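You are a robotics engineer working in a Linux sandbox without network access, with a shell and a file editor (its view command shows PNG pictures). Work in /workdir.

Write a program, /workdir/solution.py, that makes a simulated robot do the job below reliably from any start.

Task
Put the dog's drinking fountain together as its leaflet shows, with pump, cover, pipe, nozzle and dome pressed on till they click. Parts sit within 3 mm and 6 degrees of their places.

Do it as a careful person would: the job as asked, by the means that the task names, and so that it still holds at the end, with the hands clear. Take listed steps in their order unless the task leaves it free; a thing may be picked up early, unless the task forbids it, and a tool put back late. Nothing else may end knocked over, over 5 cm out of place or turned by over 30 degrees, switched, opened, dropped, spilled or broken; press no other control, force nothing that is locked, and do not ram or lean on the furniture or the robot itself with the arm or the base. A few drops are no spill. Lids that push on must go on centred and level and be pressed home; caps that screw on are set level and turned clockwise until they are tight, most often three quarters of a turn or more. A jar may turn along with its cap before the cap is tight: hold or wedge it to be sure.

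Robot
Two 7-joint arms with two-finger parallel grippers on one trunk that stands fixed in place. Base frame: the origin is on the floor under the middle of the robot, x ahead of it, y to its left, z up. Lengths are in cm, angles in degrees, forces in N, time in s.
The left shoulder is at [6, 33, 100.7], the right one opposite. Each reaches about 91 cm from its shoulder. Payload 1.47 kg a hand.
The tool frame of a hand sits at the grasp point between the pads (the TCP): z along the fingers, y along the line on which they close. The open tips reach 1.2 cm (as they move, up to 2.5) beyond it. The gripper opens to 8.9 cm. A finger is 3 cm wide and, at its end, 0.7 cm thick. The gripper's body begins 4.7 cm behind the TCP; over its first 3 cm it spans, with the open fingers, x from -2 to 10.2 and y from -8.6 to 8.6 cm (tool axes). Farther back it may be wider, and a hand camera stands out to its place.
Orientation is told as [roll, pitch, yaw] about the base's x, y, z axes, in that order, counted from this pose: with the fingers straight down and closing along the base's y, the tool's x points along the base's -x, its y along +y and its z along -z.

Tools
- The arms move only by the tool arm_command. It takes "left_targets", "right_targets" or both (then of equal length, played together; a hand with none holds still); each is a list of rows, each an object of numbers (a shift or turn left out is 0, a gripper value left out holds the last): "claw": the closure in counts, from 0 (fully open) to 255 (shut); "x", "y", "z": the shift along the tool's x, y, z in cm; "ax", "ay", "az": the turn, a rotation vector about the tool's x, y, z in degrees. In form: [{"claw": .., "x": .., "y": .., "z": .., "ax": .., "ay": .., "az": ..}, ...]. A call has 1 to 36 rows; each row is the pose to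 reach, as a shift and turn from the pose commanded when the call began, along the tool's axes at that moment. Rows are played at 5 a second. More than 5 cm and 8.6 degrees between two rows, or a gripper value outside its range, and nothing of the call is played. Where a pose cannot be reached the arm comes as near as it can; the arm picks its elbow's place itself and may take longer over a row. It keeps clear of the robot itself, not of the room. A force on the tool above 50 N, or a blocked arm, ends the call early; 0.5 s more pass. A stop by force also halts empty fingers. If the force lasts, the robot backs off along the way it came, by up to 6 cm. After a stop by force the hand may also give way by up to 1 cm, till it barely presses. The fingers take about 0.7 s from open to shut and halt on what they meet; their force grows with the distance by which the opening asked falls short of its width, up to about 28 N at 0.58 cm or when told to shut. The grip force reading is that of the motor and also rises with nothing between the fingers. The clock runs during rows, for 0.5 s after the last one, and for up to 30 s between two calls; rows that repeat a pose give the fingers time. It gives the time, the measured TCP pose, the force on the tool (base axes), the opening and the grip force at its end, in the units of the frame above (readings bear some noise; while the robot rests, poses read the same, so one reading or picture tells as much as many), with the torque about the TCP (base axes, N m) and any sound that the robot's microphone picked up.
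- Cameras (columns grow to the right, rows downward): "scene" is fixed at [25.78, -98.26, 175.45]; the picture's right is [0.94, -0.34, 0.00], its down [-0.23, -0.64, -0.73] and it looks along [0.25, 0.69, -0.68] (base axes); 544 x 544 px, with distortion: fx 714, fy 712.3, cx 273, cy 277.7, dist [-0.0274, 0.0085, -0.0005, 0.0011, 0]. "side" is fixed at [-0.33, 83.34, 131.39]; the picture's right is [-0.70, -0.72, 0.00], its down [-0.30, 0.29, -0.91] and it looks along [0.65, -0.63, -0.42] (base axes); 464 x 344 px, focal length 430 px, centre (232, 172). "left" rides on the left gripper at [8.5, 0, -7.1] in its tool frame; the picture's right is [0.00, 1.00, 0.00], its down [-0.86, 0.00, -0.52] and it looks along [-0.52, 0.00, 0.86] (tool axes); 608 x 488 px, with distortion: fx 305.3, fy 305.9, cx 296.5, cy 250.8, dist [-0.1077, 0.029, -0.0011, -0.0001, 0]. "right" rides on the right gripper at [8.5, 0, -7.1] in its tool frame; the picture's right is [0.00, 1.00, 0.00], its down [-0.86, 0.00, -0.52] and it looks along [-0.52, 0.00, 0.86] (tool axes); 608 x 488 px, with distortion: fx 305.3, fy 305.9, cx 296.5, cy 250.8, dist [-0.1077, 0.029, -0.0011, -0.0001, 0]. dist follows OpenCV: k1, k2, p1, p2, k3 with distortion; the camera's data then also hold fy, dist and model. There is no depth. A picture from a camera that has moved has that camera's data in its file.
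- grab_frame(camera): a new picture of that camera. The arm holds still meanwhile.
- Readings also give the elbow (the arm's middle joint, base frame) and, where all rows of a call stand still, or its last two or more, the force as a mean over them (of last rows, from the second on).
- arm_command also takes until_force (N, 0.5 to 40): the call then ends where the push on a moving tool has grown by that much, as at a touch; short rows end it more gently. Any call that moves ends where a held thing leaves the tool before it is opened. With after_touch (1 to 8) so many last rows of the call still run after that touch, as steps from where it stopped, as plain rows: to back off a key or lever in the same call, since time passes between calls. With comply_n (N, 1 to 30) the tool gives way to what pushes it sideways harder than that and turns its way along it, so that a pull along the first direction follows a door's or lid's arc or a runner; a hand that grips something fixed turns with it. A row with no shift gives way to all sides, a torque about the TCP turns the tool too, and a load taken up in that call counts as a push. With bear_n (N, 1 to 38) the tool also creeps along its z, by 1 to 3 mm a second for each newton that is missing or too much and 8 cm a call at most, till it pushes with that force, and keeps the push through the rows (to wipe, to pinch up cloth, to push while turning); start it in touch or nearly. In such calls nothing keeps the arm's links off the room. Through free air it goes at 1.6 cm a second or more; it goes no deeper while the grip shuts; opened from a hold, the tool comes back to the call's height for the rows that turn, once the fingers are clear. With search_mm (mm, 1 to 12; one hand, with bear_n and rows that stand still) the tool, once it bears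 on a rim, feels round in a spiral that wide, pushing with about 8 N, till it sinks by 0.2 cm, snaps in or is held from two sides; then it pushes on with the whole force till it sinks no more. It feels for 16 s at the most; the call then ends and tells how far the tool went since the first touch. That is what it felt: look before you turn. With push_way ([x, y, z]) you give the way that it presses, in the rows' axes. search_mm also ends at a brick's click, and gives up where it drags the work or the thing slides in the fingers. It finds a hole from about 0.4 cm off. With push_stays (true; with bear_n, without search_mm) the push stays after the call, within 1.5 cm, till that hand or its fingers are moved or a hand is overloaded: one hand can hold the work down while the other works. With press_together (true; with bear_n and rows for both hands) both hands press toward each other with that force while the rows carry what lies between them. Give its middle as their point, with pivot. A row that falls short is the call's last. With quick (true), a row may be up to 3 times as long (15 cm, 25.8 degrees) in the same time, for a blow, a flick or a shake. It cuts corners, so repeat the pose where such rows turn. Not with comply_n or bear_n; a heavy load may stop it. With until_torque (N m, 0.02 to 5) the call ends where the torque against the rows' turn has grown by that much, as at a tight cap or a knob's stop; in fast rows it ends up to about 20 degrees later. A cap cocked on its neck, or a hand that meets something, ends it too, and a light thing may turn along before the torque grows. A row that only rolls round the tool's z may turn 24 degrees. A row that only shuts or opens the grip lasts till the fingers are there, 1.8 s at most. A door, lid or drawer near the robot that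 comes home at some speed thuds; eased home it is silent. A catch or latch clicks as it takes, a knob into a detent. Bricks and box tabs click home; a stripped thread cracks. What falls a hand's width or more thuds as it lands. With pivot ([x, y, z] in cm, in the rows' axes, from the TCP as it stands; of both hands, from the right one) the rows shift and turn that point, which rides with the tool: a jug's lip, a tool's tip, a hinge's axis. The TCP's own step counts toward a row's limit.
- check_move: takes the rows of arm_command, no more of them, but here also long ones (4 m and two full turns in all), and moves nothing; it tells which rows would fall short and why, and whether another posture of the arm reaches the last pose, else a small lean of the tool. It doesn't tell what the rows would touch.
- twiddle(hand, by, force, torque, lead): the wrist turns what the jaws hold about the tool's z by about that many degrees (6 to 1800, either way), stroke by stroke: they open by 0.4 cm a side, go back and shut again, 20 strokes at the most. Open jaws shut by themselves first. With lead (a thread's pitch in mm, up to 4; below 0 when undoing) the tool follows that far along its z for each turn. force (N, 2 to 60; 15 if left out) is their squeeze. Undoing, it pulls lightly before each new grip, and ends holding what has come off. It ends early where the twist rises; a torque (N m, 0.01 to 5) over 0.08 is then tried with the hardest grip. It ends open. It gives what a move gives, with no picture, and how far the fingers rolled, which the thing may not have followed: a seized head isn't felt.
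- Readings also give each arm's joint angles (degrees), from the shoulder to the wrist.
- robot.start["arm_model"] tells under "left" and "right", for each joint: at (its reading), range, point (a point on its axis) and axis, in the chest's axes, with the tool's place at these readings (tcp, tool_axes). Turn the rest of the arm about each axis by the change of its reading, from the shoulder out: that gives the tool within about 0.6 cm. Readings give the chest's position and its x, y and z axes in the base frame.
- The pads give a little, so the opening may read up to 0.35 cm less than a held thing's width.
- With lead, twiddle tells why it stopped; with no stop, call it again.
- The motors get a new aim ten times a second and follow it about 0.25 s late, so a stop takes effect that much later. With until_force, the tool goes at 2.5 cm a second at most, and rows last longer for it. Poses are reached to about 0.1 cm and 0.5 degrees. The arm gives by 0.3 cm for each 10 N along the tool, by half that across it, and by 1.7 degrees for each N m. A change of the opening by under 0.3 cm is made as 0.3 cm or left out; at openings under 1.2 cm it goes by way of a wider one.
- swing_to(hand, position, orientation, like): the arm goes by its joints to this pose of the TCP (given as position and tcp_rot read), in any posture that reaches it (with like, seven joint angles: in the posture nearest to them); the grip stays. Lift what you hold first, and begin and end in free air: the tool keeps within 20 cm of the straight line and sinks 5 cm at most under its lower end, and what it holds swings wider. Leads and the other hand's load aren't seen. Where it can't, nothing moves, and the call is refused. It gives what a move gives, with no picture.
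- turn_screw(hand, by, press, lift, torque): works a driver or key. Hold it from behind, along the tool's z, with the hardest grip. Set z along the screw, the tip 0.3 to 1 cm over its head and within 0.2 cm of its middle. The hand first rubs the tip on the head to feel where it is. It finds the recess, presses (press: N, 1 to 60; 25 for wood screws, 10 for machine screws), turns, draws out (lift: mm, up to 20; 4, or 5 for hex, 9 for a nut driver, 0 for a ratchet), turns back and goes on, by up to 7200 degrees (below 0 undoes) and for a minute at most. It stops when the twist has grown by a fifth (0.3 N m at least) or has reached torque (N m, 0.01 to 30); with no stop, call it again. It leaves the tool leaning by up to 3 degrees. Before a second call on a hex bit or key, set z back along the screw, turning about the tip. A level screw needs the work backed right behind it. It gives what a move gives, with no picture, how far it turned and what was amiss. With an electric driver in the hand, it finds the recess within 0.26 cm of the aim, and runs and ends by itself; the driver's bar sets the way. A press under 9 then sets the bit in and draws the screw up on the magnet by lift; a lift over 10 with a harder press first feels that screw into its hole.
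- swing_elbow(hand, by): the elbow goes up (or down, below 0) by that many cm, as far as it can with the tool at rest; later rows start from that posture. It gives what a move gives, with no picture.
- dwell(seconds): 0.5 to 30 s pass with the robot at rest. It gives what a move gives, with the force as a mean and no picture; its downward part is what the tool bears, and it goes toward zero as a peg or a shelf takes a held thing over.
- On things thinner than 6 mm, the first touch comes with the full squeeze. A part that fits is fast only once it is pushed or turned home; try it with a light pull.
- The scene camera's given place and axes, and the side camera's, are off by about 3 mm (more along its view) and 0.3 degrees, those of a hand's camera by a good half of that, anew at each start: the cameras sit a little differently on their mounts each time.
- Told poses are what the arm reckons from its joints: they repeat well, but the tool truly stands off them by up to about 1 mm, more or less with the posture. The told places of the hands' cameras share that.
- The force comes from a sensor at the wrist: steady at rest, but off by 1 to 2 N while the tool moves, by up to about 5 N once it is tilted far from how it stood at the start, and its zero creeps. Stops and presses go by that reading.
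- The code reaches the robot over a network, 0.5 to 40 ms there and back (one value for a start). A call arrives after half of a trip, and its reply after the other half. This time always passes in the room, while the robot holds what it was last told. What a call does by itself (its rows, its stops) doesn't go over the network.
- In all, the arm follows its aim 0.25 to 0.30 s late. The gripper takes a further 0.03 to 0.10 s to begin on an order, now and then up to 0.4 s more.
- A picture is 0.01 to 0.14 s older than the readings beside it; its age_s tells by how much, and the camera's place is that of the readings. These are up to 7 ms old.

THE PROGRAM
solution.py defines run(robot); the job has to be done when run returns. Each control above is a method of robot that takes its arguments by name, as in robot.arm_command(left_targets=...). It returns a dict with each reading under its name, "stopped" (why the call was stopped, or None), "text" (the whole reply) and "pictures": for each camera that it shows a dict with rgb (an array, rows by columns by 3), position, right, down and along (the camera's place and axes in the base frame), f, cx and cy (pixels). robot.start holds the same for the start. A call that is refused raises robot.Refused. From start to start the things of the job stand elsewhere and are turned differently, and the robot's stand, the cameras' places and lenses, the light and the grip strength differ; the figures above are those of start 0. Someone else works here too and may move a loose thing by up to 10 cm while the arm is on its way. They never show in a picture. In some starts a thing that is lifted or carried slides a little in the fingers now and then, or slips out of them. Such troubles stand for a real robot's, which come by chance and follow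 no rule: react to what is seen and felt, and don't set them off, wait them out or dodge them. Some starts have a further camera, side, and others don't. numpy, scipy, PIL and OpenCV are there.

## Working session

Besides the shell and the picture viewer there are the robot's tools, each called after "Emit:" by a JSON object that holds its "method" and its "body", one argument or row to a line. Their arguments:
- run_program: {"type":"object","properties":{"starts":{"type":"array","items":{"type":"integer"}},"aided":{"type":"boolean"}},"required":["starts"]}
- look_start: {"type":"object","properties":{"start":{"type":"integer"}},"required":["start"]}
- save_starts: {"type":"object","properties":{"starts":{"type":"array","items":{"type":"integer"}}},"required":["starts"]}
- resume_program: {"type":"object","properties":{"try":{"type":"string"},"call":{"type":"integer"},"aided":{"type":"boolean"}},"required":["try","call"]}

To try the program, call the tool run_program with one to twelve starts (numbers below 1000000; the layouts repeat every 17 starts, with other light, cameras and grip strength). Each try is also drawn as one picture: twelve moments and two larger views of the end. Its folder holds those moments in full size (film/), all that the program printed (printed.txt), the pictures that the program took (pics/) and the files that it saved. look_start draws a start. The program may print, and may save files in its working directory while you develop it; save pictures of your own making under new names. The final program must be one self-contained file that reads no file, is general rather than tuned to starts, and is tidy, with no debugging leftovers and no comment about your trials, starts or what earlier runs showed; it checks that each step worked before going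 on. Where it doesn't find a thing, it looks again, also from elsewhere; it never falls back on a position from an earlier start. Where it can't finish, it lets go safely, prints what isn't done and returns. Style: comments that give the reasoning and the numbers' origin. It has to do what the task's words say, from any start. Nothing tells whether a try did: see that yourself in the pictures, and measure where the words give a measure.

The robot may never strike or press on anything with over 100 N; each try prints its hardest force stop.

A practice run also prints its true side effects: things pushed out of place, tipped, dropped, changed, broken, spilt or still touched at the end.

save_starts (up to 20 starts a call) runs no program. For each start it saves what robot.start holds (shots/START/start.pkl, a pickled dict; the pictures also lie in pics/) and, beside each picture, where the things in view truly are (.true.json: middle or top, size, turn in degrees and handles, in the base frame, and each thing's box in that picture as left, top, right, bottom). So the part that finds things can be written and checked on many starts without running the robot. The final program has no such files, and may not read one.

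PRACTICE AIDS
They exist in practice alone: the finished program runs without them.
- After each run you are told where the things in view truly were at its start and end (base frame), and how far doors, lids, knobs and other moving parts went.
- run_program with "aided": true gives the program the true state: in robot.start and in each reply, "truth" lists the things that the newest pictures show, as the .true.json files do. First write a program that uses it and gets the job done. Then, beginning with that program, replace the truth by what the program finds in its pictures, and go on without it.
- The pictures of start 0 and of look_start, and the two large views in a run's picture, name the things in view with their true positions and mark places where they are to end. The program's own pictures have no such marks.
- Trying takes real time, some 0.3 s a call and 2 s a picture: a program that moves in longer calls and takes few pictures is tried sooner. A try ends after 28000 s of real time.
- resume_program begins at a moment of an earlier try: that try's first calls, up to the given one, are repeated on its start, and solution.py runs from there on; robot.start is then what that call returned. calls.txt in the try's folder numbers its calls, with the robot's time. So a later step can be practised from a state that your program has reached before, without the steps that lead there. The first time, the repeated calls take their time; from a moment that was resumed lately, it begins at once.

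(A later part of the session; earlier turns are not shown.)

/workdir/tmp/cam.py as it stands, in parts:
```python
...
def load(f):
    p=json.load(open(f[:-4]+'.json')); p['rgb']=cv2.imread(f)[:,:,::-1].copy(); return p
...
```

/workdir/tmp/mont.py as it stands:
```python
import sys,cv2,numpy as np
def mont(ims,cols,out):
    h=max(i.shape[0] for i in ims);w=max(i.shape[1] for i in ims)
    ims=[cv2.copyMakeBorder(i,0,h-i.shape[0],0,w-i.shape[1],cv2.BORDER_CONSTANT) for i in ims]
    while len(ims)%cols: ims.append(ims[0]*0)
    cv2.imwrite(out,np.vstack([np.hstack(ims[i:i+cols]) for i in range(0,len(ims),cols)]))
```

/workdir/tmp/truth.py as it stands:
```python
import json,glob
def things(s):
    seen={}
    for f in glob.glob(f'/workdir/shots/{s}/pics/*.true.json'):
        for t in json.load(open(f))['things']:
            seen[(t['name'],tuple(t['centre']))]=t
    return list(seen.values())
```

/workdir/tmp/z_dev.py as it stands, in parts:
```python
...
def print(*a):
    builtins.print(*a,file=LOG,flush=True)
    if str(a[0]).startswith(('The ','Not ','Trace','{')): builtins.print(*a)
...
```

Emit:
{"method": "run_program", "body": {
  "starts": [34,35,36,37,38,40,41,42,44,47,49,50],
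  "aided": true
}}

```text
start 34: the program ran to its end; ended at 806 s after 548 calls; force stops 1, the hardest at 50 N; side effects: none; picture: runs/022_start34/film.png
truly, at the start (base frame, cm): fountain basin middle [76.1, 12.1, 77.1], turned 78.0 degrees; impeller middle [63.3, 34.9, 75.3], turned -136.0 degrees; foam sleeve middle [72.9, -30.5, 75.7], turned -67.0 degrees; slotted tower middle [53.6, 17.7, 78.0], turned -70.0 degrees; filter holder middle [74.3, 50.6, 75.5], turned 152.0 degrees; charcoal filter middle [60.8, -37.5, 74.9], turned 88.0 degrees; charcoal filter middle [50.6, -34.6, 74.9], turned -17.0 degrees; steel drinking plate middle [75.8, -16.2, 75.2], turned -45.0 degrees; pump middle [50.7, -5.6, 75.6], turned 8.0 degrees; pump cover middle [55.3, -14.5, 75.6], turned -63.0 degrees; riser pipe middle [52.1, 35.9, 79.1], turned -72.0 degrees; nozzle middle [60.8, 5.7, 75.3], turned -100.0 degrees; splash dome middle [73.8, 37.0, 75.0], turned 61.0 degrees; peg stand middle [52.1, 35.9, 75.9], turned -72.0 degrees
truly, at the end (base frame, cm): fountain basin middle [76.1, 12.1, 77.1], turned 78.0 degrees; impeller middle [76.1, 12.1, 77.5], turned -151.0 degrees; foam sleeve middle [76.1, 12.1, 77.3], turned -24.0 degrees; slotted tower middle [76.1, 12.1, 78.6], turned -71.0 degrees; filter holder middle [76.1, 12.1, 83.3], turned 134.0 degrees; charcoal filter middle [74.1, 10.2, 83.7], turned 133.0 degrees; charcoal filter middle [78.0, 14.2, 83.7], turned -45.0 degrees; steel drinking plate middle [76.1, 12.1, 85.2], turned -33.0 degrees; pump middle [76.1, 12.1, 76.2], turned 39.0 degrees; pump cover middle [76.1, 12.1, 78.8], turned -34.0 degrees; riser pipe middle [76.1, 12.1, 83.5], turned -93.0 degrees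; nozzle middle [76.1, 12.1, 88.2], turned 147.0 degrees; splash dome middle [76.1, 12.1, 89.9], turned 45.0 degrees; peg stand middle [52.1, 35.9, 75.9], turned -72.0 degrees
The charcoal filter: the steel plate is no longer where it was.
The charcoal filter: the steel plate is no longer where it was.
The check: nozzle[-0.  0.  0.]/1 clicks 4
The check: nozzle[-0.  0.  0.]/1 dome[0.  0.  0.1]/1 clicks 5
The fountain is put together.
{'arm_command': 2728.9, 'grab_frame': 97.6, 'check_move': 47.5} real 3229 cpu 120 mounts [array([-0.14, -0.1 ,  0.08]), array([ 0.19, -0.02, -0.48])] level 74.03025373976557

start 35: the program ran to its end; ended at 735 s after 504 calls; force stops 0; side effects: none; picture: runs/022_start35/film.png
truly, at the start (base frame, cm): fountain basin middle [70.6, 4.2, 77.1], turned -98.0 degrees; impeller middle [77.5, 25.2, 75.3], turned 27.0 degrees; foam sleeve middle [52.3, -35.1, 75.7], turned 165.0 degrees; slotted tower middle [53.8, 5.7, 78.0], turned 15.0 degrees; filter holder middle [67.0, 24.4, 75.5], turned 169.0 degrees; charcoal filter middle [57.1, -16.2, 74.9], turned -35.0 degrees; charcoal filter middle [72.9, -42.3, 74.9], turned -17.0 degrees; steel drinking plate middle [87.0, -23.3, 75.2], turned 127.0 degrees; pump middle [69.5, -32.6, 75.6], turned -136.0 degrees; pump cover middle [60.0, -29.9, 75.6], turned -50.0 degrees; riser pipe middle [53.7, 23.9, 79.1], turned -91.0 degrees; nozzle middle [62.4, 35.2, 75.3], turned 173.0 degrees; splash dome middle [81.4, 42.7, 75.0], turned 124.0 degrees; peg stand middle [53.7, 23.9, 75.9], turned -91.0 degrees
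truly, at the end (base frame, cm): fountain basin middle [70.6, 4.2, 77.1], turned -98.0 degrees; impeller middle [70.6, 4.1, 77.5], turned 3.0 degrees; foam sleeve middle [70.6, 4.2, 77.3], turned -171.0 degrees; slotted tower middle [70.5, 4.2, 78.6], turned 9.0 degrees; filter holder middle [70.6, 4.2, 83.3], turned 151.0 degrees; charcoal filter middle [72.0, 6.6, 83.7], turned -29.0 degrees; charcoal filter middle [69.3, 1.7, 83.7], turned 151.0 degrees; steel drinking plate middle [70.6, 4.1, 85.2], turned 160.0 degrees; pump middle [70.6, 4.2, 76.2], turned -106.0 degrees; pump cover middle [70.6, 4.2, 78.8], turned -20.0 degrees; riser pipe middle [70.6, 4.2, 83.5], turned -106.0 degrees; nozzle middle [70.6, 4.2, 88.2], turned 89.0 degrees; splash dome middle [70.6, 4.2, 89.9], turned 94.0 degrees
The check: filter[ 0.2 -0.  -0. ]/0 nozzle[ 0.  -0.   0.1]/0 clicks 4
The check: filter[ 0.2 -0.  -0. ]/0 nozzle[ 0. -0.  0.]/0 dome[ 0.  -0.   0.1]/0 clicks 5
The fountain is put together.
{'arm_command': 2618.7, 'grab_frame': 87.8, 'check_move': 41.2, 'swing_to': 8.1} real 3069 cpu 108 mounts [array([-0.05,  0.15,  0.16]), array([-0.05,  0.05,  0.13])] level 74.06025373976556

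start 36: the program ran to its end; ended at 569 s after 408 calls; force stops 0; side effects: none; picture: runs/022_start36/film.png
truly, at the start (base frame, cm): fountain basin middle [70.6, 6.5, 77.1], turned -9.0 degrees; impeller middle [53.9, 6.0, 75.3], turned -154.0 degrees; foam sleeve middle [50.9, -21.3, 75.7], turned 32.0 degrees; slotted tower middle [84.2, 28.8, 78.0], turned -155.0 degrees; filter holder middle [68.1, 46.8, 75.5], turned 157.0 degrees; charcoal filter middle [61.4, -13.8, 74.9], turned 97.0 degrees; charcoal filter middle [59.2, -37.7, 74.9], turned -101.0 degrees; steel drinking plate middle [76.1, -14.5, 75.2], turned 74.0 degrees; pump middle [79.6, -30.1, 75.6], turned 47.0 degrees; pump cover middle [48.4, -4.4, 75.6], turned 135.0 degrees; riser pipe middle [49.4, 30.2, 79.1], turned -83.0 degrees; nozzle middle [62.2, 26.6, 75.3], turned 169.0 degrees; splash dome middle [61.9, 34.5, 75.0], turned 161.0 degrees; peg stand middle [49.4, 30.2, 75.9], turned -83.0 degrees
truly, at the end (base frame, cm): fountain basin middle [71.0, 6.3, 77.1], turned -9.0 degrees; impeller middle [71.0, 6.3, 77.5], turned -151.0 degrees; foam sleeve middle [70.9, 6.2, 77.3], turned 44.0 degrees; slotted tower middle [70.9, 6.3, 78.6], turned -160.0 degrees; filter holder middle [49.1, 2.3, 75.5], turned 140.0 degrees; charcoal filter middle [61.4, -13.8, 74.9], turned 97.0 degrees; charcoal filter middle [56.9, 12.7, 74.8], turned -54.0 degrees; steel drinking plate middle [76.1, -14.5, 75.2], turned 74.0 degrees; pump middle [71.0, 6.3, 76.2], turned 76.0 degrees; pump cover middle [70.9, 6.3, 78.9], turned 162.0 degrees; riser pipe middle [70.9, 6.3, 83.6], turned -97.0 degrees; nozzle middle [62.2, 26.6, 75.3], turned 169.0 degrees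; splash dome middle [61.9, 34.5, 75.0], turned 161.0 degrees; peg stand middle [49.4, 30.2, 75.9], turned -83.0 degrees
The impeller: the impeller is no longer where it was.
The charcoal filter: its top is +0.6 cm off.
The charcoal filter: it has to be taken in another way.
The charcoal filter: it has to be taken in another way.
The charcoal filter: as it is held now, the hand has no room.
Not done: the charcoal filter could not be fitted.
{'arm_command': 1674.5, 'grab_frame': 83.5, 'check_move': 100.3} real 2180 cpu 96 mounts [array([-0.35,  0.18,  0.1 ]), array([-0.21,  0.17,  0.12])] level 74.03025373976557

start 37: the program ran to its end; ended at 755 s after 500 calls; force stops 1, the hardest at 50 N; side effects: none; picture: runs/022_start37/film.png
truly, at the start (base frame, cm): fountain basin middle [66.1, 1.5, 77.1], turned -94.0 degrees; impeller middle [56.7, 38.1, 75.3], turned -91.0 degrees; foam sleeve middle [54.4, -37.3, 75.7], turned -69.0 degrees; slotted tower middle [62.8, 24.0, 78.0], turned 59.0 degrees; filter holder middle [84.1, 39.8, 75.5], turned 146.0 degrees; charcoal filter middle [60.0, -21.6, 74.9], turned -70.0 degrees; charcoal filter middle [64.4, -43.5, 74.9], turned 89.0 degrees; steel drinking plate middle [74.9, -25.3, 75.2], turned 169.0 degrees; pump middle [51.9, -14.4, 75.6], turned 4.0 degrees; pump cover middle [44.4, -0.7, 75.6], turned 30.0 degrees; riser pipe middle [48.7, 20.0, 79.1], turned -93.0 degrees; nozzle middle [53.5, 44.4, 75.3], turned 18.0 degrees; splash dome middle [91.3, 21.1, 75.0], turned 153.0 degrees; peg stand middle [48.7, 20.0, 75.9], turned -93.0 degrees
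truly, at the end (base frame, cm): fountain basin middle [66.1, 1.5, 77.1], turned -94.0 degrees; impeller middle [66.1, 1.5, 77.5], turned -120.0 degrees; foam sleeve middle [66.2, 1.5, 77.3], turned -45.0 degrees; slotted tower middle [66.1, 1.5, 78.6], turned 45.0 degrees; filter holder middle [66.1, 1.5, 83.3], turned 122.0 degrees; charcoal filter middle [68.5, 3.1, 83.7], turned -58.0 degrees; charcoal filter middle [63.8, -0.2, 83.7], turned 123.0 degrees; steel drinking plate middle [66.1, 1.5, 85.2], turned 157.0 degrees; pump middle [66.1, 1.5, 76.2], turned 16.0 degrees; pump cover middle [66.1, 1.5, 78.8], turned 45.0 degrees; riser pipe middle [66.1, 1.5, 83.5], turned -110.0 degrees; nozzle middle [66.1, 1.5, 88.2], turned 158.0 degrees; splash dome middle [66.1, 1.5, 89.9], turned 143.0 degrees
The pump cover: the pump cover is no longer where it was.
The nozzle: as it is held now, the hand has no room.
The check: nozzle[-0.   0.   0.1]/3 clicks 4
The check: nozzle[-0.  0.  0.]/0 dome[0.  0.  0.1]/0 clicks 5
The fountain is put together.
{'arm_command': 2546.8, 'grab_frame': 92.4, 'check_move': 46.3} real 3035 cpu 114 mounts [array([ 0.06, -0.15,  0.07]), array([-0.32,  0.06,  0.33])] level 74.02025373976556

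start 38: the program ran to its end; ended at 721 s after 483 calls; force stops 0; side effects: none; picture: runs/022_start38/film.png
truly, at the start (base frame, cm): fountain basin middle [67.1, 6.7, 77.1], turned 90.0 degrees; impeller middle [58.4, 20.8, 75.3], turned 150.0 degrees; foam sleeve middle [64.1, -8.1, 75.7], turned -95.0 degrees; slotted tower middle [71.1, 25.2, 78.0], turned 97.0 degrees; filter holder middle [74.6, 45.0, 75.5], turned 57.0 degrees; charcoal filter middle [53.3, -23.7, 74.9], turned 16.0 degrees; charcoal filter middle [50.2, -34.6, 74.9], turned 3.0 degrees; steel drinking plate middle [77.3, -19.9, 75.2], turned 111.0 degrees; pump middle [48.9, -10.7, 75.6], turned 74.0 degrees; pump cover middle [49.5, 19.8, 75.6], turned 164.0 degrees; riser pipe middle [50.4, 33.5, 79.1], turned -82.0 degrees; nozzle middle [80.5, 32.5, 75.3], turned -83.0 degrees; splash dome middle [82.9, 24.2, 75.0], turned -67.0 degrees; peg stand middle [50.4, 33.5, 75.9], turned -82.0 degrees
truly, at the end (base frame, cm): fountain basin middle [67.1, 6.7, 77.1], turned 90.0 degrees; impeller middle [67.1, 6.6, 77.5], turned 137.0 degrees; foam sleeve middle [67.1, 6.7, 77.3], turned -52.0 degrees; slotted tower middle [67.1, 6.7, 78.6], turned 67.0 degrees; filter holder middle [67.1, 6.7, 83.3], turned -2.0 degrees; charcoal filter middle [67.2, 9.4, 83.7], turned -2.0 degrees; charcoal filter middle [67.0, 3.9, 83.7], turned 177.0 degrees; steel drinking plate middle [67.1, 6.7, 85.2], turned 124.0 degrees; pump middle [67.1, 6.7, 76.2], turned 89.0 degrees; pump cover middle [67.1, 6.7, 78.8], turned 163.0 degrees; riser pipe middle [67.1, 6.7, 83.5], turned -112.0 degrees; nozzle middle [67.1, 6.7, 88.2], turned -167.0 degrees; splash dome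 middle [67.1, 6.7, 89.9], turned -104.0 degrees; peg stand middle [50.4, 33.5, 75.9], turned -82.0 degrees
The check: nozzle[-0. -0.  0.]/0 clicks 4
The check: nozzle[-0. -0.  0.]/0 dome[ 0.  -0.   0.1]/0 clicks 5
The fountain is put together.
{'arm_command': 2570.1, 'grab_frame': 88.9, 'swing_to': 11.5, 'check_move': 35.6} real 3018 cpu 111 mounts [array([-0.03,  0.06, -0.33]), array([-0.06,  0.01,  0.01])] level 74.05025373976557

start 40: the program ran to its end; ended at 748 s after 508 calls; force stops 0; side effects: none; picture: runs/022_start40/film.png
truly, at the start (base frame, cm): fountain basin middle [66.6, 0.9, 77.1], turned -170.0 degrees; impeller middle [55.8, 40.1, 75.3], turned -156.0 degrees; foam sleeve middle [61.4, -25.2, 75.7], turned 108.0 degrees; slotted tower middle [61.2, 25.0, 78.0], turned -171.0 degrees; filter holder middle [77.5, 40.0, 75.5], turned -116.0 degrees; charcoal filter middle [46.9, -4.4, 74.9], turned 135.0 degrees; charcoal filter middle [52.9, -37.5, 74.9], turned 7.0 degrees; steel drinking plate middle [75.7, -24.0, 75.2], turned 29.0 degrees; pump middle [52.4, -24.1, 75.6], turned -127.0 degrees; pump cover middle [63.6, -40.1, 75.6], turned -133.0 degrees; riser pipe middle [49.4, 24.8, 79.1], turned -89.0 degrees; nozzle middle [82.5, 13.5, 75.3], turned 33.0 degrees; splash dome middle [73.5, 26.6, 75.0], turned -80.0 degrees; peg stand middle [49.4, 24.8, 75.9], turned -89.0 degrees
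truly, at the end (base frame, cm): fountain basin middle [66.6, 0.9, 77.1], turned -170.0 degrees; impeller middle [66.6, 0.9, 77.5], turned 164.0 degrees; foam sleeve middle [66.6, 0.8, 77.3], turned 127.0 degrees; slotted tower middle [66.7, 0.8, 78.6], turned 174.0 degrees; filter holder middle [66.7, 0.9, 83.3], turned 175.0 degrees; charcoal filter middle [66.4, -1.9, 83.7], turned 174.0 degrees; charcoal filter middle [66.8, 3.6, 83.7], turned -4.0 degrees; steel drinking plate middle [66.7, 0.9, 85.2], turned 53.0 degrees; pump middle [66.6, 0.9, 76.2], turned -112.0 degrees; pump cover middle [66.6, 0.9, 78.8], turned -103.0 degrees; riser pipe middle [66.6, 0.9, 83.5], turned -106.0 degrees; nozzle middle [66.6, 0.9, 88.2], turned -163.0 degrees; splash dome middle [66.6, 0.9, 89.9], turned -111.0 degrees
The nozzle: it has to be taken in another way.
The nozzle: it has to be taken in another way.
The check: nozzle[-0.1 -0.1  0.1]/4 clicks 4
The check: nozzle[-0. -0.  0.]/0 dome[ 0.  -0.   0.1]/0 clicks 5
The fountain is put together.
{'arm_command': 2556.2, 'grab_frame': 89.4, 'check_move': 36.8} real 3019 cpu 120 mounts [array([ 0.03, -0.06, -0.01]), array([-0.03, -0.12,  0.01])] level 74.03025373976557

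start 41: the program ran to its end; ended at 760 s after 507 calls; force stops 0; side effects: none; picture: runs/022_start41/film.png
truly, at the start (base frame, cm): fountain basin middle [66.9, 9.6, 77.1], turned -84.0 degrees; impeller middle [47.4, 27.1, 75.3], turned -102.0 degrees; foam sleeve middle [44.7, -16.2, 75.7], turned 59.0 degrees; slotted tower middle [63.6, 27.7, 78.0], turned -55.0 degrees; filter holder middle [72.7, 49.3, 75.5], turned 65.0 degrees; charcoal filter middle [46.5, 0.9, 74.9], turned 127.0 degrees; charcoal filter middle [64.3, -37.4, 74.9], turned -60.0 degrees; steel drinking plate middle [65.7, -15.6, 75.2], turned -86.0 degrees; pump middle [48.3, 19.9, 75.6], turned -113.0 degrees; pump cover middle [51.6, -27.5, 75.6], turned -150.0 degrees; riser pipe middle [53.4, 34.7, 79.1], turned -87.0 degrees; nozzle middle [48.6, 42.3, 75.8], turned -177.0 degrees; splash dome middle [79.5, 28.8, 75.0], turned 127.0 degrees; peg stand middle [53.4, 34.7, 75.9], turned -87.0 degrees
truly, at the end (base frame, cm): fountain basin middle [66.9, 9.6, 77.1], turned -84.0 degrees; impeller middle [66.8, 9.6, 77.5], turned -103.0 degrees; foam sleeve middle [66.8, 9.6, 77.3], turned 78.0 degrees; slotted tower middle [66.8, 9.6, 78.6], turned -71.0 degrees; filter holder middle [66.8, 9.6, 83.3], turned 18.0 degrees; charcoal filter middle [65.8, 12.3, 83.7], turned 19.0 degrees; charcoal filter middle [67.6, 6.9, 83.7], turned -163.0 degrees; steel drinking plate middle [66.9, 9.6, 85.2], turned -69.0 degrees; pump middle [66.9, 9.6, 76.2], turned -111.0 degrees; pump cover middle [66.9, 9.6, 78.8], turned -120.0 degrees; riser pipe middle [66.9, 9.6, 83.5], turned -101.0 degrees; nozzle middle [66.9, 9.6, 88.2], turned 153.0 degrees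; splash dome middle [66.9, 9.6, 89.9], turned 115.0 degrees; peg stand middle [53.4, 34.7, 75.9], turned -87.0 degrees
The filter holder: it has to be taken in another way.
The charcoal filter: there is no way to put it down as it is held.
The nozzle: there is no way to bring it to its place.
The check: filter[-0.2  0.  -0. ]/0 filter[-0.2 -0.  -0. ]/0 nozzle[-0.  0.  0.]/1 clicks 4
The check: filter[-0.2  0.  -0. ]/0 filter[-0.2 -0.  -0. ]/0 nozzle[-0.  0.  0.]/0 dome[0.  0.  0.1]/0 clicks 5
The fountain is put together.
{'arm_command': 2389.3, 'grab_frame': 96.4, 'check_move': 42.9, 'swing_to': 22.2} real 2878 cpu 113 mounts [array([-0.07,  0.16,  0.11]), array([-0.01,  0.13, -0.17])] level 73.93025373976556

start 42: the program ran to its end; ended at 692 s after 495 calls; force stops 0; side effects: none; picture: runs/022_start42/film.png
truly, at the start (base frame, cm): fountain basin middle [66.2, -1.7, 77.1], turned -87.0 degrees; impeller middle [69.2, 24.8, 75.3], turned 173.0 degrees; foam sleeve middle [62.4, -45.8, 75.7], turned 160.0 degrees; slotted tower middle [52.4, 47.2, 78.0], turned -71.0 degrees; filter holder middle [67.3, 43.5, 75.5], turned -134.0 degrees; charcoal filter middle [49.7, -10.2, 74.9], turned -88.0 degrees; charcoal filter middle [48.0, -27.5, 74.9], turned -101.0 degrees; steel drinking plate middle [75.1, -32.7, 75.2], turned 162.0 degrees; pump middle [55.8, -28.1, 75.6], turned 176.0 degrees; pump cover middle [78.9, -18.4, 75.6], turned -28.0 degrees; riser pipe middle [52.0, 24.9, 79.1], turned -97.0 degrees; nozzle middle [48.0, 2.2, 75.3], turned -121.0 degrees; splash dome middle [72.6, 18.2, 75.0], turned 89.0 degrees; peg stand middle [52.0, 24.9, 75.9], turned -97.0 degrees
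truly, at the end (base frame, cm): fountain basin middle [66.2, -1.7, 77.1], turned -87.0 degrees; impeller middle [66.2, -1.8, 77.5], turned 149.0 degrees; foam sleeve middle [66.2, -1.8, 77.3], turned -157.0 degrees; slotted tower middle [66.2, -1.8, 78.6], turned -115.0 degrees; filter holder middle [66.2, -1.8, 83.3], turned 180.0 degrees; charcoal filter middle [66.1, 1.0, 83.7], turned 1.0 degrees; charcoal filter middle [66.2, -4.7, 83.7], turned -178.0 degrees; steel drinking plate middle [66.1, -1.8, 85.2], turned -170.0 degrees; pump middle [66.2, -1.7, 76.2], turned -154.0 degrees; pump cover middle [66.2, -1.7, 78.8], turned -12.0 degrees; riser pipe middle [66.2, -1.7, 83.5], turned -118.0 degrees; nozzle middle [66.2, -1.7, 88.2], turned 148.0 degrees; splash dome middle [66.1, -1.8, 89.9], turned 71.0 degrees
The check: filter[ 0.2 -0.2 -0. ]/0 nozzle[-0.1  0.   0.1]/6 clicks 4
The check: filter[ 0.1 -0.2 -0. ]/0 filter[-0.2 -0.1 -0. ]/0 nozzle[-0.  0.  0.]/1 dome[-0.1 -0.1  0.1]/1 clicks 5
The fountain is put together.
{'arm_command': 2555.1, 'grab_frame': 73.7, 'check_move': 27.6} real 2972 cpu 102 mounts [array([-0.44,  0.17,  0.03]), array([ 0.17,  0.02, -0.22])] level 74.06025373976556

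start 44: the program ran to its end; ended at 643 s after 460 calls; force stops 0; side effects: none; picture: runs/022_start44/film.png
truly, at the start (base frame, cm): fountain basin middle [65.0, 2.0, 77.1], turned -90.0 degrees; impeller middle [49.2, 43.5, 75.3], turned 173.0 degrees; foam sleeve middle [64.9, -28.9, 75.7], turned 20.0 degrees; slotted tower middle [70.4, 17.6, 78.0], turned 89.0 degrees; filter holder middle [75.7, 31.5, 75.5], turned 89.0 degrees; charcoal filter middle [47.7, -24.3, 74.9], turned 63.0 degrees; charcoal filter middle [59.4, -41.9, 74.9], turned -155.0 degrees; steel drinking plate middle [79.3, -17.7, 75.2], turned -98.0 degrees; pump middle [58.6, -17.0, 75.6], turned 109.0 degrees; pump cover middle [49.8, -38.7, 75.6], turned 73.0 degrees; riser pipe middle [53.1, 28.9, 79.1], turned -88.0 degrees; nozzle middle [52.5, 35.9, 76.1], turned -98.0 degrees; splash dome middle [83.3, 14.3, 75.0], turned 29.0 degrees; peg stand middle [53.1, 28.9, 75.9], turned -88.0 degrees
truly, at the end (base frame, cm): fountain basin middle [65.0, 2.0, 77.1], turned -90.0 degrees; impeller middle [65.0, 2.0, 77.5], turned 135.0 degrees; foam sleeve middle [65.0, 2.0, 77.3], turned 63.0 degrees; slotted tower middle [65.1, 2.0, 78.6], turned 73.0 degrees; filter holder middle [65.1, 2.0, 83.3], turned 1.0 degrees; charcoal filter middle [65.0, 4.9, 83.7], turned 1.0 degrees; charcoal filter middle [65.0, -0.7, 83.7], turned -179.0 degrees; steel drinking plate middle [65.1, 2.0, 85.2], turned -88.0 degrees; pump middle [65.0, 2.0, 76.2], turned 124.0 degrees; pump cover middle [65.0, 2.0, 78.8], turned 116.0 degrees; riser pipe middle [65.0, 2.0, 83.5], turned -123.0 degrees; nozzle middle [65.0, 2.0, 88.2], turned 163.0 degrees; splash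 dome middle [65.0, 2.0, 89.9], turned 13.0 degrees; peg stand middle [53.1, 28.9, 75.9], turned -88.0 degrees
The check: nozzle[-0.  0.  0.]/0 clicks 4
The check: nozzle[-0.  0.  0.]/0 dome[ 0.  -0.   0.1]/0 clicks 5
The fountain is put together.
{'arm_command': 2218.7, 'grab_frame': 75.5, 'check_move': 31.3} real 2655 cpu 101 mounts [array([ 0.06, -0.06,  0.07]), array([ 0.1 , -0.06, -0.08])] level 74.03025373976557

start 47: the program ran to its end; ended at 278 s after 114 calls; force stops 0; side effects: none; picture: runs/022_start47/film.png
truly, at the start (base frame, cm): fountain basin middle [68.5, -1.3, 77.1], turned -81.0 degrees; impeller middle [47.3, 16.3, 76.1], turned 27.0 degrees; foam sleeve middle [61.8, -31.6, 75.7], turned -166.0 degrees; slotted tower middle [50.7, 2.9, 78.0], turned 27.0 degrees; filter holder middle [66.4, 36.3, 75.5], turned 45.0 degrees; charcoal filter middle [59.4, -19.6, 74.9], turned 174.0 degrees; charcoal filter middle [56.9, -47.0, 74.9], turned -164.0 degrees; steel drinking plate middle [79.3, -33.2, 75.2], turned 11.0 degrees; pump middle [52.2, -6.1, 75.6], turned -50.0 degrees; pump cover middle [46.9, -30.7, 75.6], turned -172.0 degrees; riser pipe middle [50.0, 24.6, 79.1], turned -87.0 degrees; nozzle middle [47.6, -13.0, 75.3], turned 95.0 degrees; splash dome middle [85.7, -5.8, 75.0], turned -33.0 degrees; peg stand middle [50.0, 24.6, 75.9], turned -87.0 degrees
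truly, at the end (base frame, cm): fountain basin middle [68.5, -1.3, 77.1], turned -81.0 degrees; impeller middle [47.3, 16.3, 76.1], turned 27.0 degrees; foam sleeve middle [61.8, -31.6, 75.7], turned -166.0 degrees; slotted tower middle [50.7, 2.9, 78.0], turned 27.0 degrees; filter holder middle [66.4, 36.3, 75.5], turned 45.0 degrees; charcoal filter middle [59.4, -19.6, 74.9], turned 174.0 degrees; charcoal filter middle [56.9, -47.0, 74.9], turned -164.0 degrees; steel drinking plate middle [79.3, -33.2, 75.2], turned 11.0 degrees; pump middle [68.5, -1.3, 76.2], turned -80.0 degrees; pump cover middle [46.9, -30.7, 75.6], turned -172.0 degrees; riser pipe middle [50.0, 24.6, 79.1], turned -87.0 degrees; nozzle middle [47.6, -13.0, 75.3], turned 95.0 degrees; splash dome middle [85.7, -5.8, 75.0], turned -33.0 degrees
The impeller: it has to be taken in another way.
The impeller: it has to be taken in another way.
The impeller: it has to be taken in another way.
The impeller: it has to be taken in another way.
Not done: the impeller could not be fitted.
{'arm_command': 594.7, 'grab_frame': 32.0, 'check_move': 35.1} real 988 cpu 105 mounts [array([-0.04,  0.06, -0.15]), array([ 0.03, -0.11,  0.13])] level 74.09025373976556

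start 49: the program ran to its end; ended at 679 s after 478 calls; force stops 0; side effects: none; picture: runs/022_start49/film.png
truly, at the start (base frame, cm): fountain basin middle [64.6, 7.6, 77.1], turned -92.0 degrees; impeller middle [82.7, 20.3, 75.3], turned 123.0 degrees; foam sleeve middle [48.5, -34.5, 75.7], turned -117.0 degrees; slotted tower middle [62.9, 23.8, 78.0], turned -93.0 degrees; filter holder middle [68.0, 35.4, 75.5], turned 176.0 degrees; charcoal filter middle [53.7, -21.4, 74.9], turned -171.0 degrees; charcoal filter middle [63.7, -33.2, 74.9], turned -9.0 degrees; steel drinking plate middle [73.3, -13.1, 75.2], turned 108.0 degrees; pump middle [50.0, 13.5, 75.6], turned 129.0 degrees; pump cover middle [58.6, -11.5, 75.6], turned 124.0 degrees; riser pipe middle [51.3, 32.6, 79.1], turned -83.0 degrees; nozzle middle [58.1, 32.1, 75.3], turned -2.0 degrees; splash dome middle [75.9, 24.3, 75.0], turned 117.0 degrees; peg stand middle [51.3, 32.6, 75.9], turned -83.0 degrees
truly, at the end (base frame, cm): fountain basin middle [64.6, 7.6, 77.1], turned -92.0 degrees; impeller middle [64.6, 7.6, 77.5], turned 105.0 degrees; foam sleeve middle [64.7, 7.6, 77.3], turned -89.0 degrees; slotted tower middle [64.6, 7.6, 78.6], turned -108.0 degrees; filter holder middle [64.6, 7.6, 83.3], turned 149.0 degrees; charcoal filter middle [65.9, 10.0, 83.7], turned -30.0 degrees; charcoal filter middle [62.9, 5.2, 83.7], turned 148.0 degrees; steel drinking plate middle [64.6, 7.5, 85.2], turned 135.0 degrees; pump middle [64.6, 7.6, 76.2], turned 132.0 degrees; pump cover middle [64.6, 7.6, 78.8], turned 139.0 degrees; riser pipe middle [64.6, 7.6, 83.5], turned -106.0 degrees; nozzle middle [64.6, 7.6, 88.2], turned 162.0 degrees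; splash dome middle [64.6, 7.6, 89.9], turned 99.0 degrees; peg stand middle [51.3, 32.6, 75.9], turned -83.0 degrees
The check: filter[-0.2  0.  -0. ]/0 nozzle[-0.  0.  0.]/0 clicks 4
The check: filter[-0.2  0.  -0. ]/0 nozzle[-0.  0.  0.]/0 dome[ 0.  -0.   0.1]/0 clicks 5
The fountain is put together.
{'arm_command': 2315.8, 'grab_frame': 80.4, 'check_move': 35.4} real 2751 cpu 99 mounts [array([ 0.08, -0.28,  0.22]), array([0.08, 0.15, 0.23])] level 74.06025373976556

start 50: the program ran to its end; ended at 709 s after 470 calls; force stops 0; side effects: none; picture: runs/022_start50/film.png
truly, at the start (base frame, cm): fountain basin middle [65.0, 17.0, 77.1], turned -90.0 degrees; impeller middle [72.0, 35.3, 75.3], turned 106.0 degrees; foam sleeve middle [53.2, -19.0, 75.7], turned 28.0 degrees; slotted tower middle [49.6, 21.1, 78.0], turned -101.0 degrees; filter holder middle [67.7, 57.5, 75.5], turned 148.0 degrees; charcoal filter middle [54.1, -3.3, 74.9], turned -12.0 degrees; charcoal filter middle [57.3, -30.5, 74.9], turned -163.0 degrees; steel drinking plate middle [70.3, -10.7, 75.2], turned 88.0 degrees; pump middle [81.1, 7.4, 75.6], turned 111.0 degrees; pump cover middle [48.1, -11.4, 75.6], turned 78.0 degrees; riser pipe middle [51.7, 44.9, 79.1], turned -98.0 degrees; nozzle middle [51.2, 29.8, 75.3], turned 36.0 degrees; splash dome middle [81.8, 28.9, 75.0], turned 143.0 degrees; peg stand middle [51.7, 44.9, 75.9], turned -98.0 degrees
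truly, at the end (base frame, cm): fountain basin middle [64.8, 8.7, 77.1], turned -90.0 degrees; impeller middle [64.8, 8.7, 77.5], turned 88.0 degrees; foam sleeve middle [64.8, 8.6, 77.3], turned 55.0 degrees; slotted tower middle [64.8, 8.7, 78.6], turned -100.0 degrees; filter holder middle [64.8, 8.7, 83.3], turned 140.0 degrees; charcoal filter middle [66.7, 10.9, 83.8], turned -39.0 degrees; charcoal filter middle [62.9, 6.4, 83.8], turned 139.0 degrees; steel drinking plate middle [64.8, 8.8, 85.2], turned 116.0 degrees; pump middle [64.8, 8.7, 76.2], turned 112.0 degrees; pump cover middle [64.8, 8.7, 78.8], turned 108.0 degrees; riser pipe middle [64.8, 8.7, 83.5], turned -128.0 degrees; nozzle middle [51.6, 21.3, 75.3], turned 150.0 degrees; splash dome middle [81.8, 28.9, 75.0], turned 143.0 degrees; peg stand middle [51.7, 44.9, 75.9], turned -98.0 degrees
The nozzle: as it is held now, the hand has no room.
The nozzle: as it is held now, the hand has no room.
The nozzle: as it is held now, the hand has no room.
The nozzle: as it is held now, the hand has no room.
Not done: the nozzle could not be fitted.
{'arm_command': 2095.1, 'grab_frame': 93.9, 'check_move': 63.6} real 2586 cpu 116 mounts [array([ 0.08,  0.07, -0.23]), array([-0.1 , -0.16,  0.14])] level 74.10025373976556
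```

```bash
cd /workdir; f(){ grep -v nudge runs/022_start$1/log.txt | cut -c1-190; }; f 47 | sed -n '/ROUTE impeller/,$p' | head -70
```

```text
ROUTE impeller left [49.23 16.01 77.74] tilt44 az2 -> seat cpu5
 pic13 left t167 [49.27 16.   87.6 ] tilt44 az2 w8.8
  confirm impeller True 0.56 [47.28 16.26 75.99] lean90 e[-0.02 -0.04 -0.11] a90.0
The impeller: it has to be taken in another way.
 pic14 right t179 [60.33 -1.37 98.36] tilt39 az0 w8.8
  stack True 0.69 [68.51 -1.37 77.22] e[ 0.01 -0.07  0.12] a0.0 top e[ 0.02 -0.07  0.09] a0.0
 pic15 left t188 [41.91 15.96 98.91] tilt39 az-0 w8.8
ROUTE impeller right [44.61 16.08 77.  ] tilt40 az-176 -> seat cpu5
  !! cannot reach right [44.61 16.08 77.  ] tilt40 az-176
ROUTE impeller right [44.45 16.07 77.1 ] tilt57 az4 -> seat cpu4
 pic16 right t207 [44.45 16.07 86.94] tilt57 az4 w8.8
  confirm impeller True 0.45 [47.4  16.6  75.88] lean77 e[ 0.1   0.3  -0.22] a77.0
The impeller: it has to be taken in another way.
 pic17 right t219 [60.53 -1.58 98.22] tilt39 az-0 w8.8
  stack True 0.67 [68.54 -1.37 77.22] e[ 0.04 -0.07  0.12] a0.0 top e[ 0.04 -0.07  0.09] a0.0
 pic18 left t229 [41.74 16.02 98.67] tilt39 az-0 w8.8
ROUTE impeller left [48.74 16.63 77.83] tilt37 az1 -> [ 49.25 -22.5   74.09] cpu4
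 pic19 left t237 [48.81 16.66 86.7 ] tilt37 az1 w8.8
  confirm impeller True 0.53 [47.23 16.4  75.99] lean90 e[-0.07  0.1  -0.11] a90.0
The impeller: it has to be taken in another way.
 pic20 right t246 [60.48 -1.38 98.23] tilt39 az0 w8.8
  stack True 0.68 [68.46 -1.4  77.22] e[-0.04 -0.1   0.12] a0.0 top e[-0.04 -0.1   0.09] a0.0
 pic21 left t255 [41.9  16.7  98.88] tilt39 az0 w8.8
ROUTE impeller right [44.44 16.41 77.09] tilt50 az-0 -> seat cpu4
 pic22 right t270 [44.43 16.44 86.75] tilt50 az0 w8.8
  confirm impeller True 0.50 [47.19 16.38 75.87] lean77 e[-0.11  0.08 -0.23] a77.0
The impeller: it has to be taken in another way.
Not done: the impeller could not be fitted.
{'arm_command': 594.7, 'grab_frame': 32.0, 'check_move': 35.1} real 988 cpu 105 mounts [array([-0.04,  0.06, -0.15]), array([ 0.03, -0.11,  0.13])] level 74.09025373976556
```

```bash
cd /workdir && sed -n 1,196p src/f_plan.py
```

```text
# ---------------------------------------------------------------------------------------------
# Planning: which arm takes a part, how, and whether it is set down on the way.
# All approaches are vertical, so a hand that is clear of the height map has a clear way there.
# ---------------------------------------------------------------------------------------------

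PICK_GAP, RELEASE_GAP = 1.5, 1.1    # how much wider than a part the fingers are as they come and as they go
LIFT = 5.0                          # the straight way up from the table: enough to draw the pipe off its peg
TURNS = np.array([turn(Z * angle) for angle in range(0, 360, 15)])
# The underside of the wrist, a ball of 6 cm, with 1 cm to spare.
WRIST = np.array([(x, y, -np.sqrt(49 - x * x - y * y)) for x, y, _ in lattice(6, 2, X, Y) if x * x + y * y < 49])


def pad_outline(tool, opening):
    """Points round the pad, brought into the plane midway between the fingers."""
    x, z = PAD.solids[0].outline.walk(0.05)[0].T
    return carry(tool, np.c_[x, 0 * x, z + tip_of(opening)])


def lowered_to(height, tool, opening):
    return raised(tool, height - pad_outline(tool, opening)[:, 2].min())


def hold_of(pad, lines, bottom, top):
    """The pads touch along upright lines; the length of the shortest."""
    spans = [np.clip(pad[np.abs(pad[:, 0] - x) < 0.04, 2], bottom, top) for x in lines]
    return min(np.ptp(span) if len(span) else 0 for span in spans)


def wall_grasps(kind):
    """Across a round wall, at any angle to the axis that the part's ways of resting call for."""
    (_, bottom, top), width = kind.wall, width_of(kind)
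    tilts = [10, 19, 27, 33, 40, 50, 60] + [75, 90, 110, 130] * bool(kind.leans)
    for tilt, ahead, depth in product([0, *tilts, *np.negative(tilts)], (0, 0.25, 0.5, 0.9), (0.75, 1.15, 1.6, 2.2, 3)):
        tool = shift(ahead * np.sign(tilt), 0, 0) @ leaning(0, tilt) @ shift(0, 0, -tip_of(width))
        tool = lowered_to(top - depth, tool, width)
        # The part may turn out to stand 0.3 cm off, either way.
        hold = hold_of(pad_outline(tool, width), (-0.3, 0.3), bottom, top)
        if hold > 0.45 and (tilt or not ahead):
            yield tool, 0.6 / hold


def filter_grasps():
    top, width = FILTER.body.height, width_of(FILTER)
    for side, azimuth in product((1, -1), (0, 180)):
        # Square on. A pad over the notch would wedge in it, so the pads lie beside it, and their
        # inner corners have to be on the filter, or its arc is squeezed out from under them.
        for tilt, depth in product((0, 8, 13, 20, 35), (0.7, 0.95, 1.12, 1.45)):
            tool = lowered_to(top - depth, leaning(azimuth, tilt), width)
            pad = pad_outline(tool, width)
            corners = carry(tool, np.array([[x, 0, tip_of(width) - PAD_CORNER] for x in (-1.05, 1.05)]))
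            if corners[np.argmin(side * corners[:, 0]), 2] < top - 0.13:
                inner = (side * pad[pad[:, 2] < top, 0]).min()
                yield shift(side * (1.55 - inner), 0.3 + width / 2, 0) @ tool, 0.5 / depth + tilt / 60
        # Aslant, from the arc to a corner of the notch: to fetch one that lies far off and broadside on.
        for slant, tilt in product((30, 45), (25, 35, 45)):
            corner = carry(turn(Z * -side * slant), np.array([-side * 1.57, 0.3, 0]))
            tool = lowered_to(0.25, leaning(azimuth, tilt), 5.4 - corner[1])
            pad = pad_outline(tool, 5.4 - corner[1])
            aside = -corner[0] - side * (side * pad[pad[:, 2] < top, 0]).max()
            if hold_of(pad + aside * X, (0, corner[0]), 0, top) > 0.6:
                yield turn(Z * side * slant) @ shift(aside, (5.4 + corner[1]) / 2, 0) @ tool, 2.0


@cache
def grasps(kind):
    """Tool poses in a part's own frame, and for each a cost that grows as the hold gets shorter."""
    return tuple(np.array(column) for column in zip(*(wall_grasps(kind) if kind.wall else filter_grasps())))


@cache
def hand_skin(width, spread):
    """Points all over a hand that is to close on `width`, and the height each has to keep over what lies below."""
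    points, margins = [], []
    for body, pose in hand_bodies(width + spread) + [(FLANGE, np.eye(4))]:
        if body is PAD:
            # The tips swing forward as the fingers close.
            cloud, spacing = carry(raised(pose, tip_of(width) - tip_of(width + spread)), body.corners), 0.3
        else:
            cloud, spacing = carry(pose, np.r_[body.corners, body.skin]), 2.0 if body is FLANGE else 1.2
        points.append(cloud[np.unique(np.round(cloud / spacing), axis=0, return_index=True)[1]])
        margins += [0.2 if body is PAD else 0.6] * len(points[-1])
    return np.concatenate(points), np.array(margins)


class Room:
    """What a hand has to keep clear of. It may come close to the `near` things; others cost extra."""
    BERTHS = ((0.6, 0.8), (1.2, 0.4), (2.0, 0.2))   # a sideways distance, and the cost of going nearer

    def __init__(self, scene, near, without=()):
        others = scene.heights([t for t in scene.stack + scene.loose if t not in [*near, *without]], with_foreign=True)
        self.heights = np.maximum(np.maximum(others, scene.heights(near)), scene.level)
        self.berths = [(widened(others, distance), cost) for distance, cost in self.BERTHS]

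    def shortfall(self, tools, fingers):
        """How much higher the hand would have to be."""
        skin, margins = hand_skin(*fingers)
        points = carry(tools, skin)
        return (self.heights[cells(points)] + margins - points[..., 2]).max(-1)

    def cost(self, tools, fingers, slack):
        cost = np.where(self.shortfall(tools, fingers) <= slack, 0, np.inf)
        points = carry(tools[cost == 0], hand_skin(*fingers)[0][::2])
        below = cells(points)
        cost[cost == 0] = sum(extra * (heights[below] > points[..., 2]).any(1) for heights, extra in self.berths)
        return cost

    def wrist_cost(self, wrists):
        points = wrists[..., None, :] + WRIST
        return np.where((self.heights[cells(points)] < points[..., 2]).all(-1), 0, np.inf)


@dataclass
class Site:
    """The poses in which a part is or may be put, and how the hand has to come and go there."""
    room: Room
    poses: np.ndarray
    fingers: tuple          # the width that they close on, and how much wider they open
    lift: float = LIFT      # the height of the vertical approach
    slack: float = 0.0      # how much higher the hand may stop
    is_seat: bool = False


class Planner:
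    DETOUR = 1.0    # the cost of setting a part down on the way
    EASY = 2.2      # a direct way that costs less is taken without looking for others

    def __init__(self, arms, scene):
        self.arms, self.scene = arms, scene
        self.failed = []    # arms with tool poses that they could not reach

    def effort(self, arm, tools, lift, reserve):
        """An upright hand near the middle of its range sees best and reaches most truly.

        With a `reserve` of 1 the limits leave room for what only shows once the part is in the hand;
        below 0 they eat into the margins, as a last resort.
        """
        tilt = np.degrees(np.arccos(np.clip(-tools[..., 2, 2], -1, 1)))
        twist, stretch, above = np.abs(arm.twist(tools)), arm.stretch(tools), arm.stretch(raised(tools, lift))
        cost = (tilt / 50 + np.maximum(tilt - 35, 0) / 25 + twist / 400 + np.maximum(twist - 135, 0) / 50
                + np.maximum(np.maximum(stretch, above) - 61.5, 0) / 5 + np.maximum(32 - stretch, 0) / 10
                + np.maximum(-tools[..., 2, 0], 0))     # the camera hangs under the hand
        possible = ((tilt < 68 - 6 * reserve) & (twist < 168 - 6 * reserve) & (stretch > 22)
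                    & (np.maximum(stretch + 0.5, above) < STRAIGHT - 0.2 - 0.7 * reserve))
        for pose in (pose for other, pose in self.failed if other is arm):
            possible &= (length(place_of(tools) - place_of(pose)) > 3) | (
                np.abs(tools[..., :3, :3] - pose[:3, :3]).max((-1, -2)) > 0.22)
        return np.where(possible, cost, np.inf)

    def ways(self, site, tools, reserve=1):
        """For each arm and grasp, the least cost of working at a site, and the part's pose for it."""
        hands = site.poses[:, None] @ tools
        costs = np.array([self.effort(arm, hands, site.lift, reserve) + site.room.wrist_cost(arm.wrist(hands))
                          for arm in self.arms])
        for k in range(len(hands)):
            possible = np.isfinite(costs[:, k]).any(0)
            costs[:, k, possible] += site.room.cost(hands[k, possible], site.fingers, site.slack + 0.3 * (1 - reserve))
        return costs.min(1), site.poses[costs.argmin(1)]

    def site_of(self, thing):
        kind, pose = thing.kind, thing.pose
        if is_lying(thing):
            # Rolled so that in one of the turns the fingers close level.
            pose = shift(*place_of(pose)) @ turn(Z * bearing(thing.axis)) @ turn(Y * lean_of(thing))
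        poses = pose @ (TURNS if kind.wall else TURNS[:1])
        if kind.reversible and is_lying(thing):
            poses = np.r_[poses, poses @ shift(0, 0, kind.body.height) @ turn(Y * 180)]
        return Site(Room(self.scene, [thing] + self.scene.stack[1:]), poses, (width_of(kind), PICK_GAP))

    def seat(self, kind):
        stack = self.scene.stack
        poses = raised(stack[0].pose, kind.seat) @ TURNS
        if kind is FILTER and stack[-1].kind is HOLDER:
            poses = raised(stack[-1].pose, FILTER.seat - HOLDER.seat) @ TURNS[::12]
        elif kind is FILTER:
            poses = stack[-1].pose @ TURNS[12:13]
        lift = max(thing.kind.seat + thing.kind.body.height for thing in stack) + 1.2 - kind.seat
        return Site(Room(self.scene, stack[1:]), poses, (width_of(kind), RELEASE_GAP), lift, kind.drop, True)

    def stops(self, kind, lying, without=()):
        """For each of up to six free spots, at best such as both arms reach easily: its sites, upright first."""
        scene, room = self.scene, Room(self.scene, [], without)
        free = room_in(scene.top() & (room.heights <= scene.level + 0.01))
        farther = np.max([apart(GRID, arm.shoulder) for arm in self.arms], 0)
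        merit = np.where(free > kind.body.reach + 2, np.minimum(free, kind.body.reach + 6) - 0.15 * farther, -np.inf)
        # The heading of a filter, or of a part on its side, decides how it can be taken up again.
        groups = [TURNS @ resting(kind, 0)] if kind.wall else list(TURNS[:, None] @ resting(kind, 0))
        groups += [turned @ resting(kind, 90) @ TURNS[::12] for turned in TURNS[::2] if lying and kind.leans]
        for _ in range(6):
            if np.isinf(merit.max()):
                return
            spot = GRID[np.unravel_index(merit.argmax(), merit.shape)]
            merit[apart(GRID, spot) < 9] = -np.inf
            yield [Site(room, shift(*spot, scene.level) @ poses, (width_of(kind), PICK_GAP)) for poses in groups]
```

```bash
cd /workdir && cat tmp/dev.py; f(){ grep -v nudge runs/022_start$1/log.txt | cut -c1-190; }; f 47 | sed -n '1,/ROUTE impeller/p' | grep -E "impeller|pic" | head -40; python3 - <<'EOF'
import pickle
L=pickle.load(open('runs/022_start47/log.pkl','rb'))
print([t for t in L[12]['truth'] if t['name'] in('impeller','peg stand')])
EOF
```

```text
import os; os.environ["OPENBLAS_NUM_THREADS"]="1"
import sys,glob,pickle,json,cv2,numpy as np
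sys.path.insert(0,'/workdir/tmp')
from mont import mont
from truth import things
import cam
exec(''.join(open(f).read() for f in sorted(glob.glob('/workdir/src/[a-y]_*.py'))))
NAME={'fountain basin':BASIN,'peg stand':STAND,'pump':PUMP,'impeller':IMPELLER,'pump cover':COVER,'foam sleeve':FOAM,'riser pipe':PIPE,'slotted tower':TOWER,'filter holder':HOLDER,'charcoal filter':FILTER,'steel drinking plate':PLATE,'nozzle':NOZZLE,'splash dome':DOME}
def true_pose(t):
    k=NAME[t['name']]; c=np.array(t['centre'],float)
    if t['tilt']>3: R=turn(Z*t['yaw'])@turn(Y*t['tilt'])
    else: R=turn(Z*t['yaw'])
    m=k.body.middle.copy()
    if k is STAND: m[2]=1.9
    P=shift(*c)@R@shift(*-m)
    if t['tilt']<=3: P[2,3]=t['foot_top_z'][0]
    return P
def tool_of(p):
    A=np.array([p['right'],p['down'],p['along']]); L=np.array([[0,1,0],[-.855,0,-.519],[-.519,0,.855]])
    R=Rotation.from_matrix(A.T@L).as_matrix(); T=np.eye(4); T[:3,:3]=R; T[:3,3]=np.array(p['position'])-R@[8.5,0,-7.1]; return T
def fpic(f,w=8.88,mount=np.zeros(3)):
    p=cam.load(f); return Picture(p,tool_of(p),w,mount)
def spic(d,mount=np.zeros(3)):
    T=np.eye(4); T[:3,:3]=d['R']; T[:3,3]=d['P']; return Picture(d['pic'],T,d['w'],mount)
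def draw(pic,items,k=1,crop=None,others=(),gamma=1):
    im=cv2.resize((255*(pic.rgb[:,:,::-1]/255)**gamma).astype(np.uint8),None,fx=k,fy=k,interpolation=cv2.INTER_CUBIC)
    for body,pose in items:
        s=Sight(pic,body,pose,others)
        for (u,v),w in zip(pic.project(carry(pose,s.points)),s.weights):
            cv2.circle(im,(int((u+.5)*k*16-8),int((v+.5)*k*16-8)),12,(0,0,255) if w==1 else (255,0,255),-1,cv2.LINE_AA,4)
    if crop is not None:
        c,r=crop; u,v=((pic.project(c)+.5)*k).astype(int); im=cv2.copyMakeBorder(im,r,r,r,r,cv2.BORDER_CONSTANT); u=min(max(u,0),im.shape[1]-2*r); v=min(max(v,0),im.shape[0]-2*r); im=im[v:v+2*r,u:u+2*r].copy()
    return im
np.set_printoptions(precision=2,suppress=True,linewidth=170)
KINDS={k.name:k for k in NAME.values()}
def replay(run):
    "get(n) -> (picture, scene, load, truth) for a dev run"
    L=pickle.load(open(f'/workdir/runs/{run}/log.pkl','rb')); F=[f for f in sorted(glob.glob(f'/workdir/runs/{run}/pics/*.png'),key=lambda f:int(os.path.basename(f).split('_')[0])) if not os.path.basename(f).startswith('000')]
    assert len(F)==len(L),(len(F),len(L))
    cal={}
    for h,o in (('left',0),('right',3)):
        ps=[Picture(cam.load(F[k]),L[k]['tool'],L[k]['w'],np.zeros(3)) for k in range(o,o+3)]
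        cal[h]=np.median([mount_error(p) for p in ps],0),table_colour(ps,74)
    def get(n):
        d=L[n-1]; p=Picture(cam.load(F[n-1]),d['tool'],d['w'],cal[d['side']][0]); p.sort_colours(cal[d['side']][1])
        sc=Scene(d['level']); mk=lambda l:[Thing(KINDS[k],q.copy()) for k,q in l]; sc.stack,sc.loose=mk(d['stack']),mk(d['loose'])
        return p,sc,(mk(d['load']) or [None])[0],d['truth']
    get.L=L
    return get
 pic1 left t15 [ 51.85  52.03 105.05] tilt39 az-0 w8.9
 pic2 left t18 [ 51.97  30.   105.18] tilt39 az-0 w8.9
 pic3 left t20 [ 51.98   8.01 105.26] tilt39 az1 w8.9
 pic4 right t28 [ 51.83 -52.15 105.77] tilt39 az-0 w8.9
 pic5 right t30 [ 51.84 -29.94 105.27] tilt39 az-0 w8.9
 pic6 right t33 [ 51.91  -8.04 105.17] tilt39 az-0 w8.9
  search impeller: none cpu4
 pic7 right t65 [ 54.39 -10.36  92.26] tilt39 az-0 w8.9
  search impeller: none cpu5
 pic8 left t78 [41.8  15.23 90.05] tilt39 az-0 w8.9
  search impeller: 0.44 [47.22 15.94 75.79] lean77 e[-0.08 -0.36 -0.31] a77.0 cpu6
 pic9 right t110 [52.13 -5.95 86.12] tilt0 az60 w8.9
 pic10 right t114 [52.36 -6.16 80.55] tilt0 az60 w4.86
 pic11 right t121 [65.13 -3.01 85.74] tilt1 az30 w3.36
 pic12 right t125 [68.5  -1.51 80.66] tilt0 az30 w3.36
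ROUTE impeller left [49.23 16.01 77.74] tilt44 az2 -> seat cpu5
[{'name': 'impeller', 'centre': [47.3, 16.3, 76.1], 'size': [2.2, 2.2, 2.5], 'yaw': 27.0, 'tilt': 0, 'foot_top_z': [74.8, 77.3]}, {'name': 'peg stand', 'centre': [50.0, 24.6, 75.9], 'size': [19.0, 7.0, 3.8], 'yaw': -87.0, 'tilt': 0, 'foot_top_z': [74.0, 77.8]}]
```

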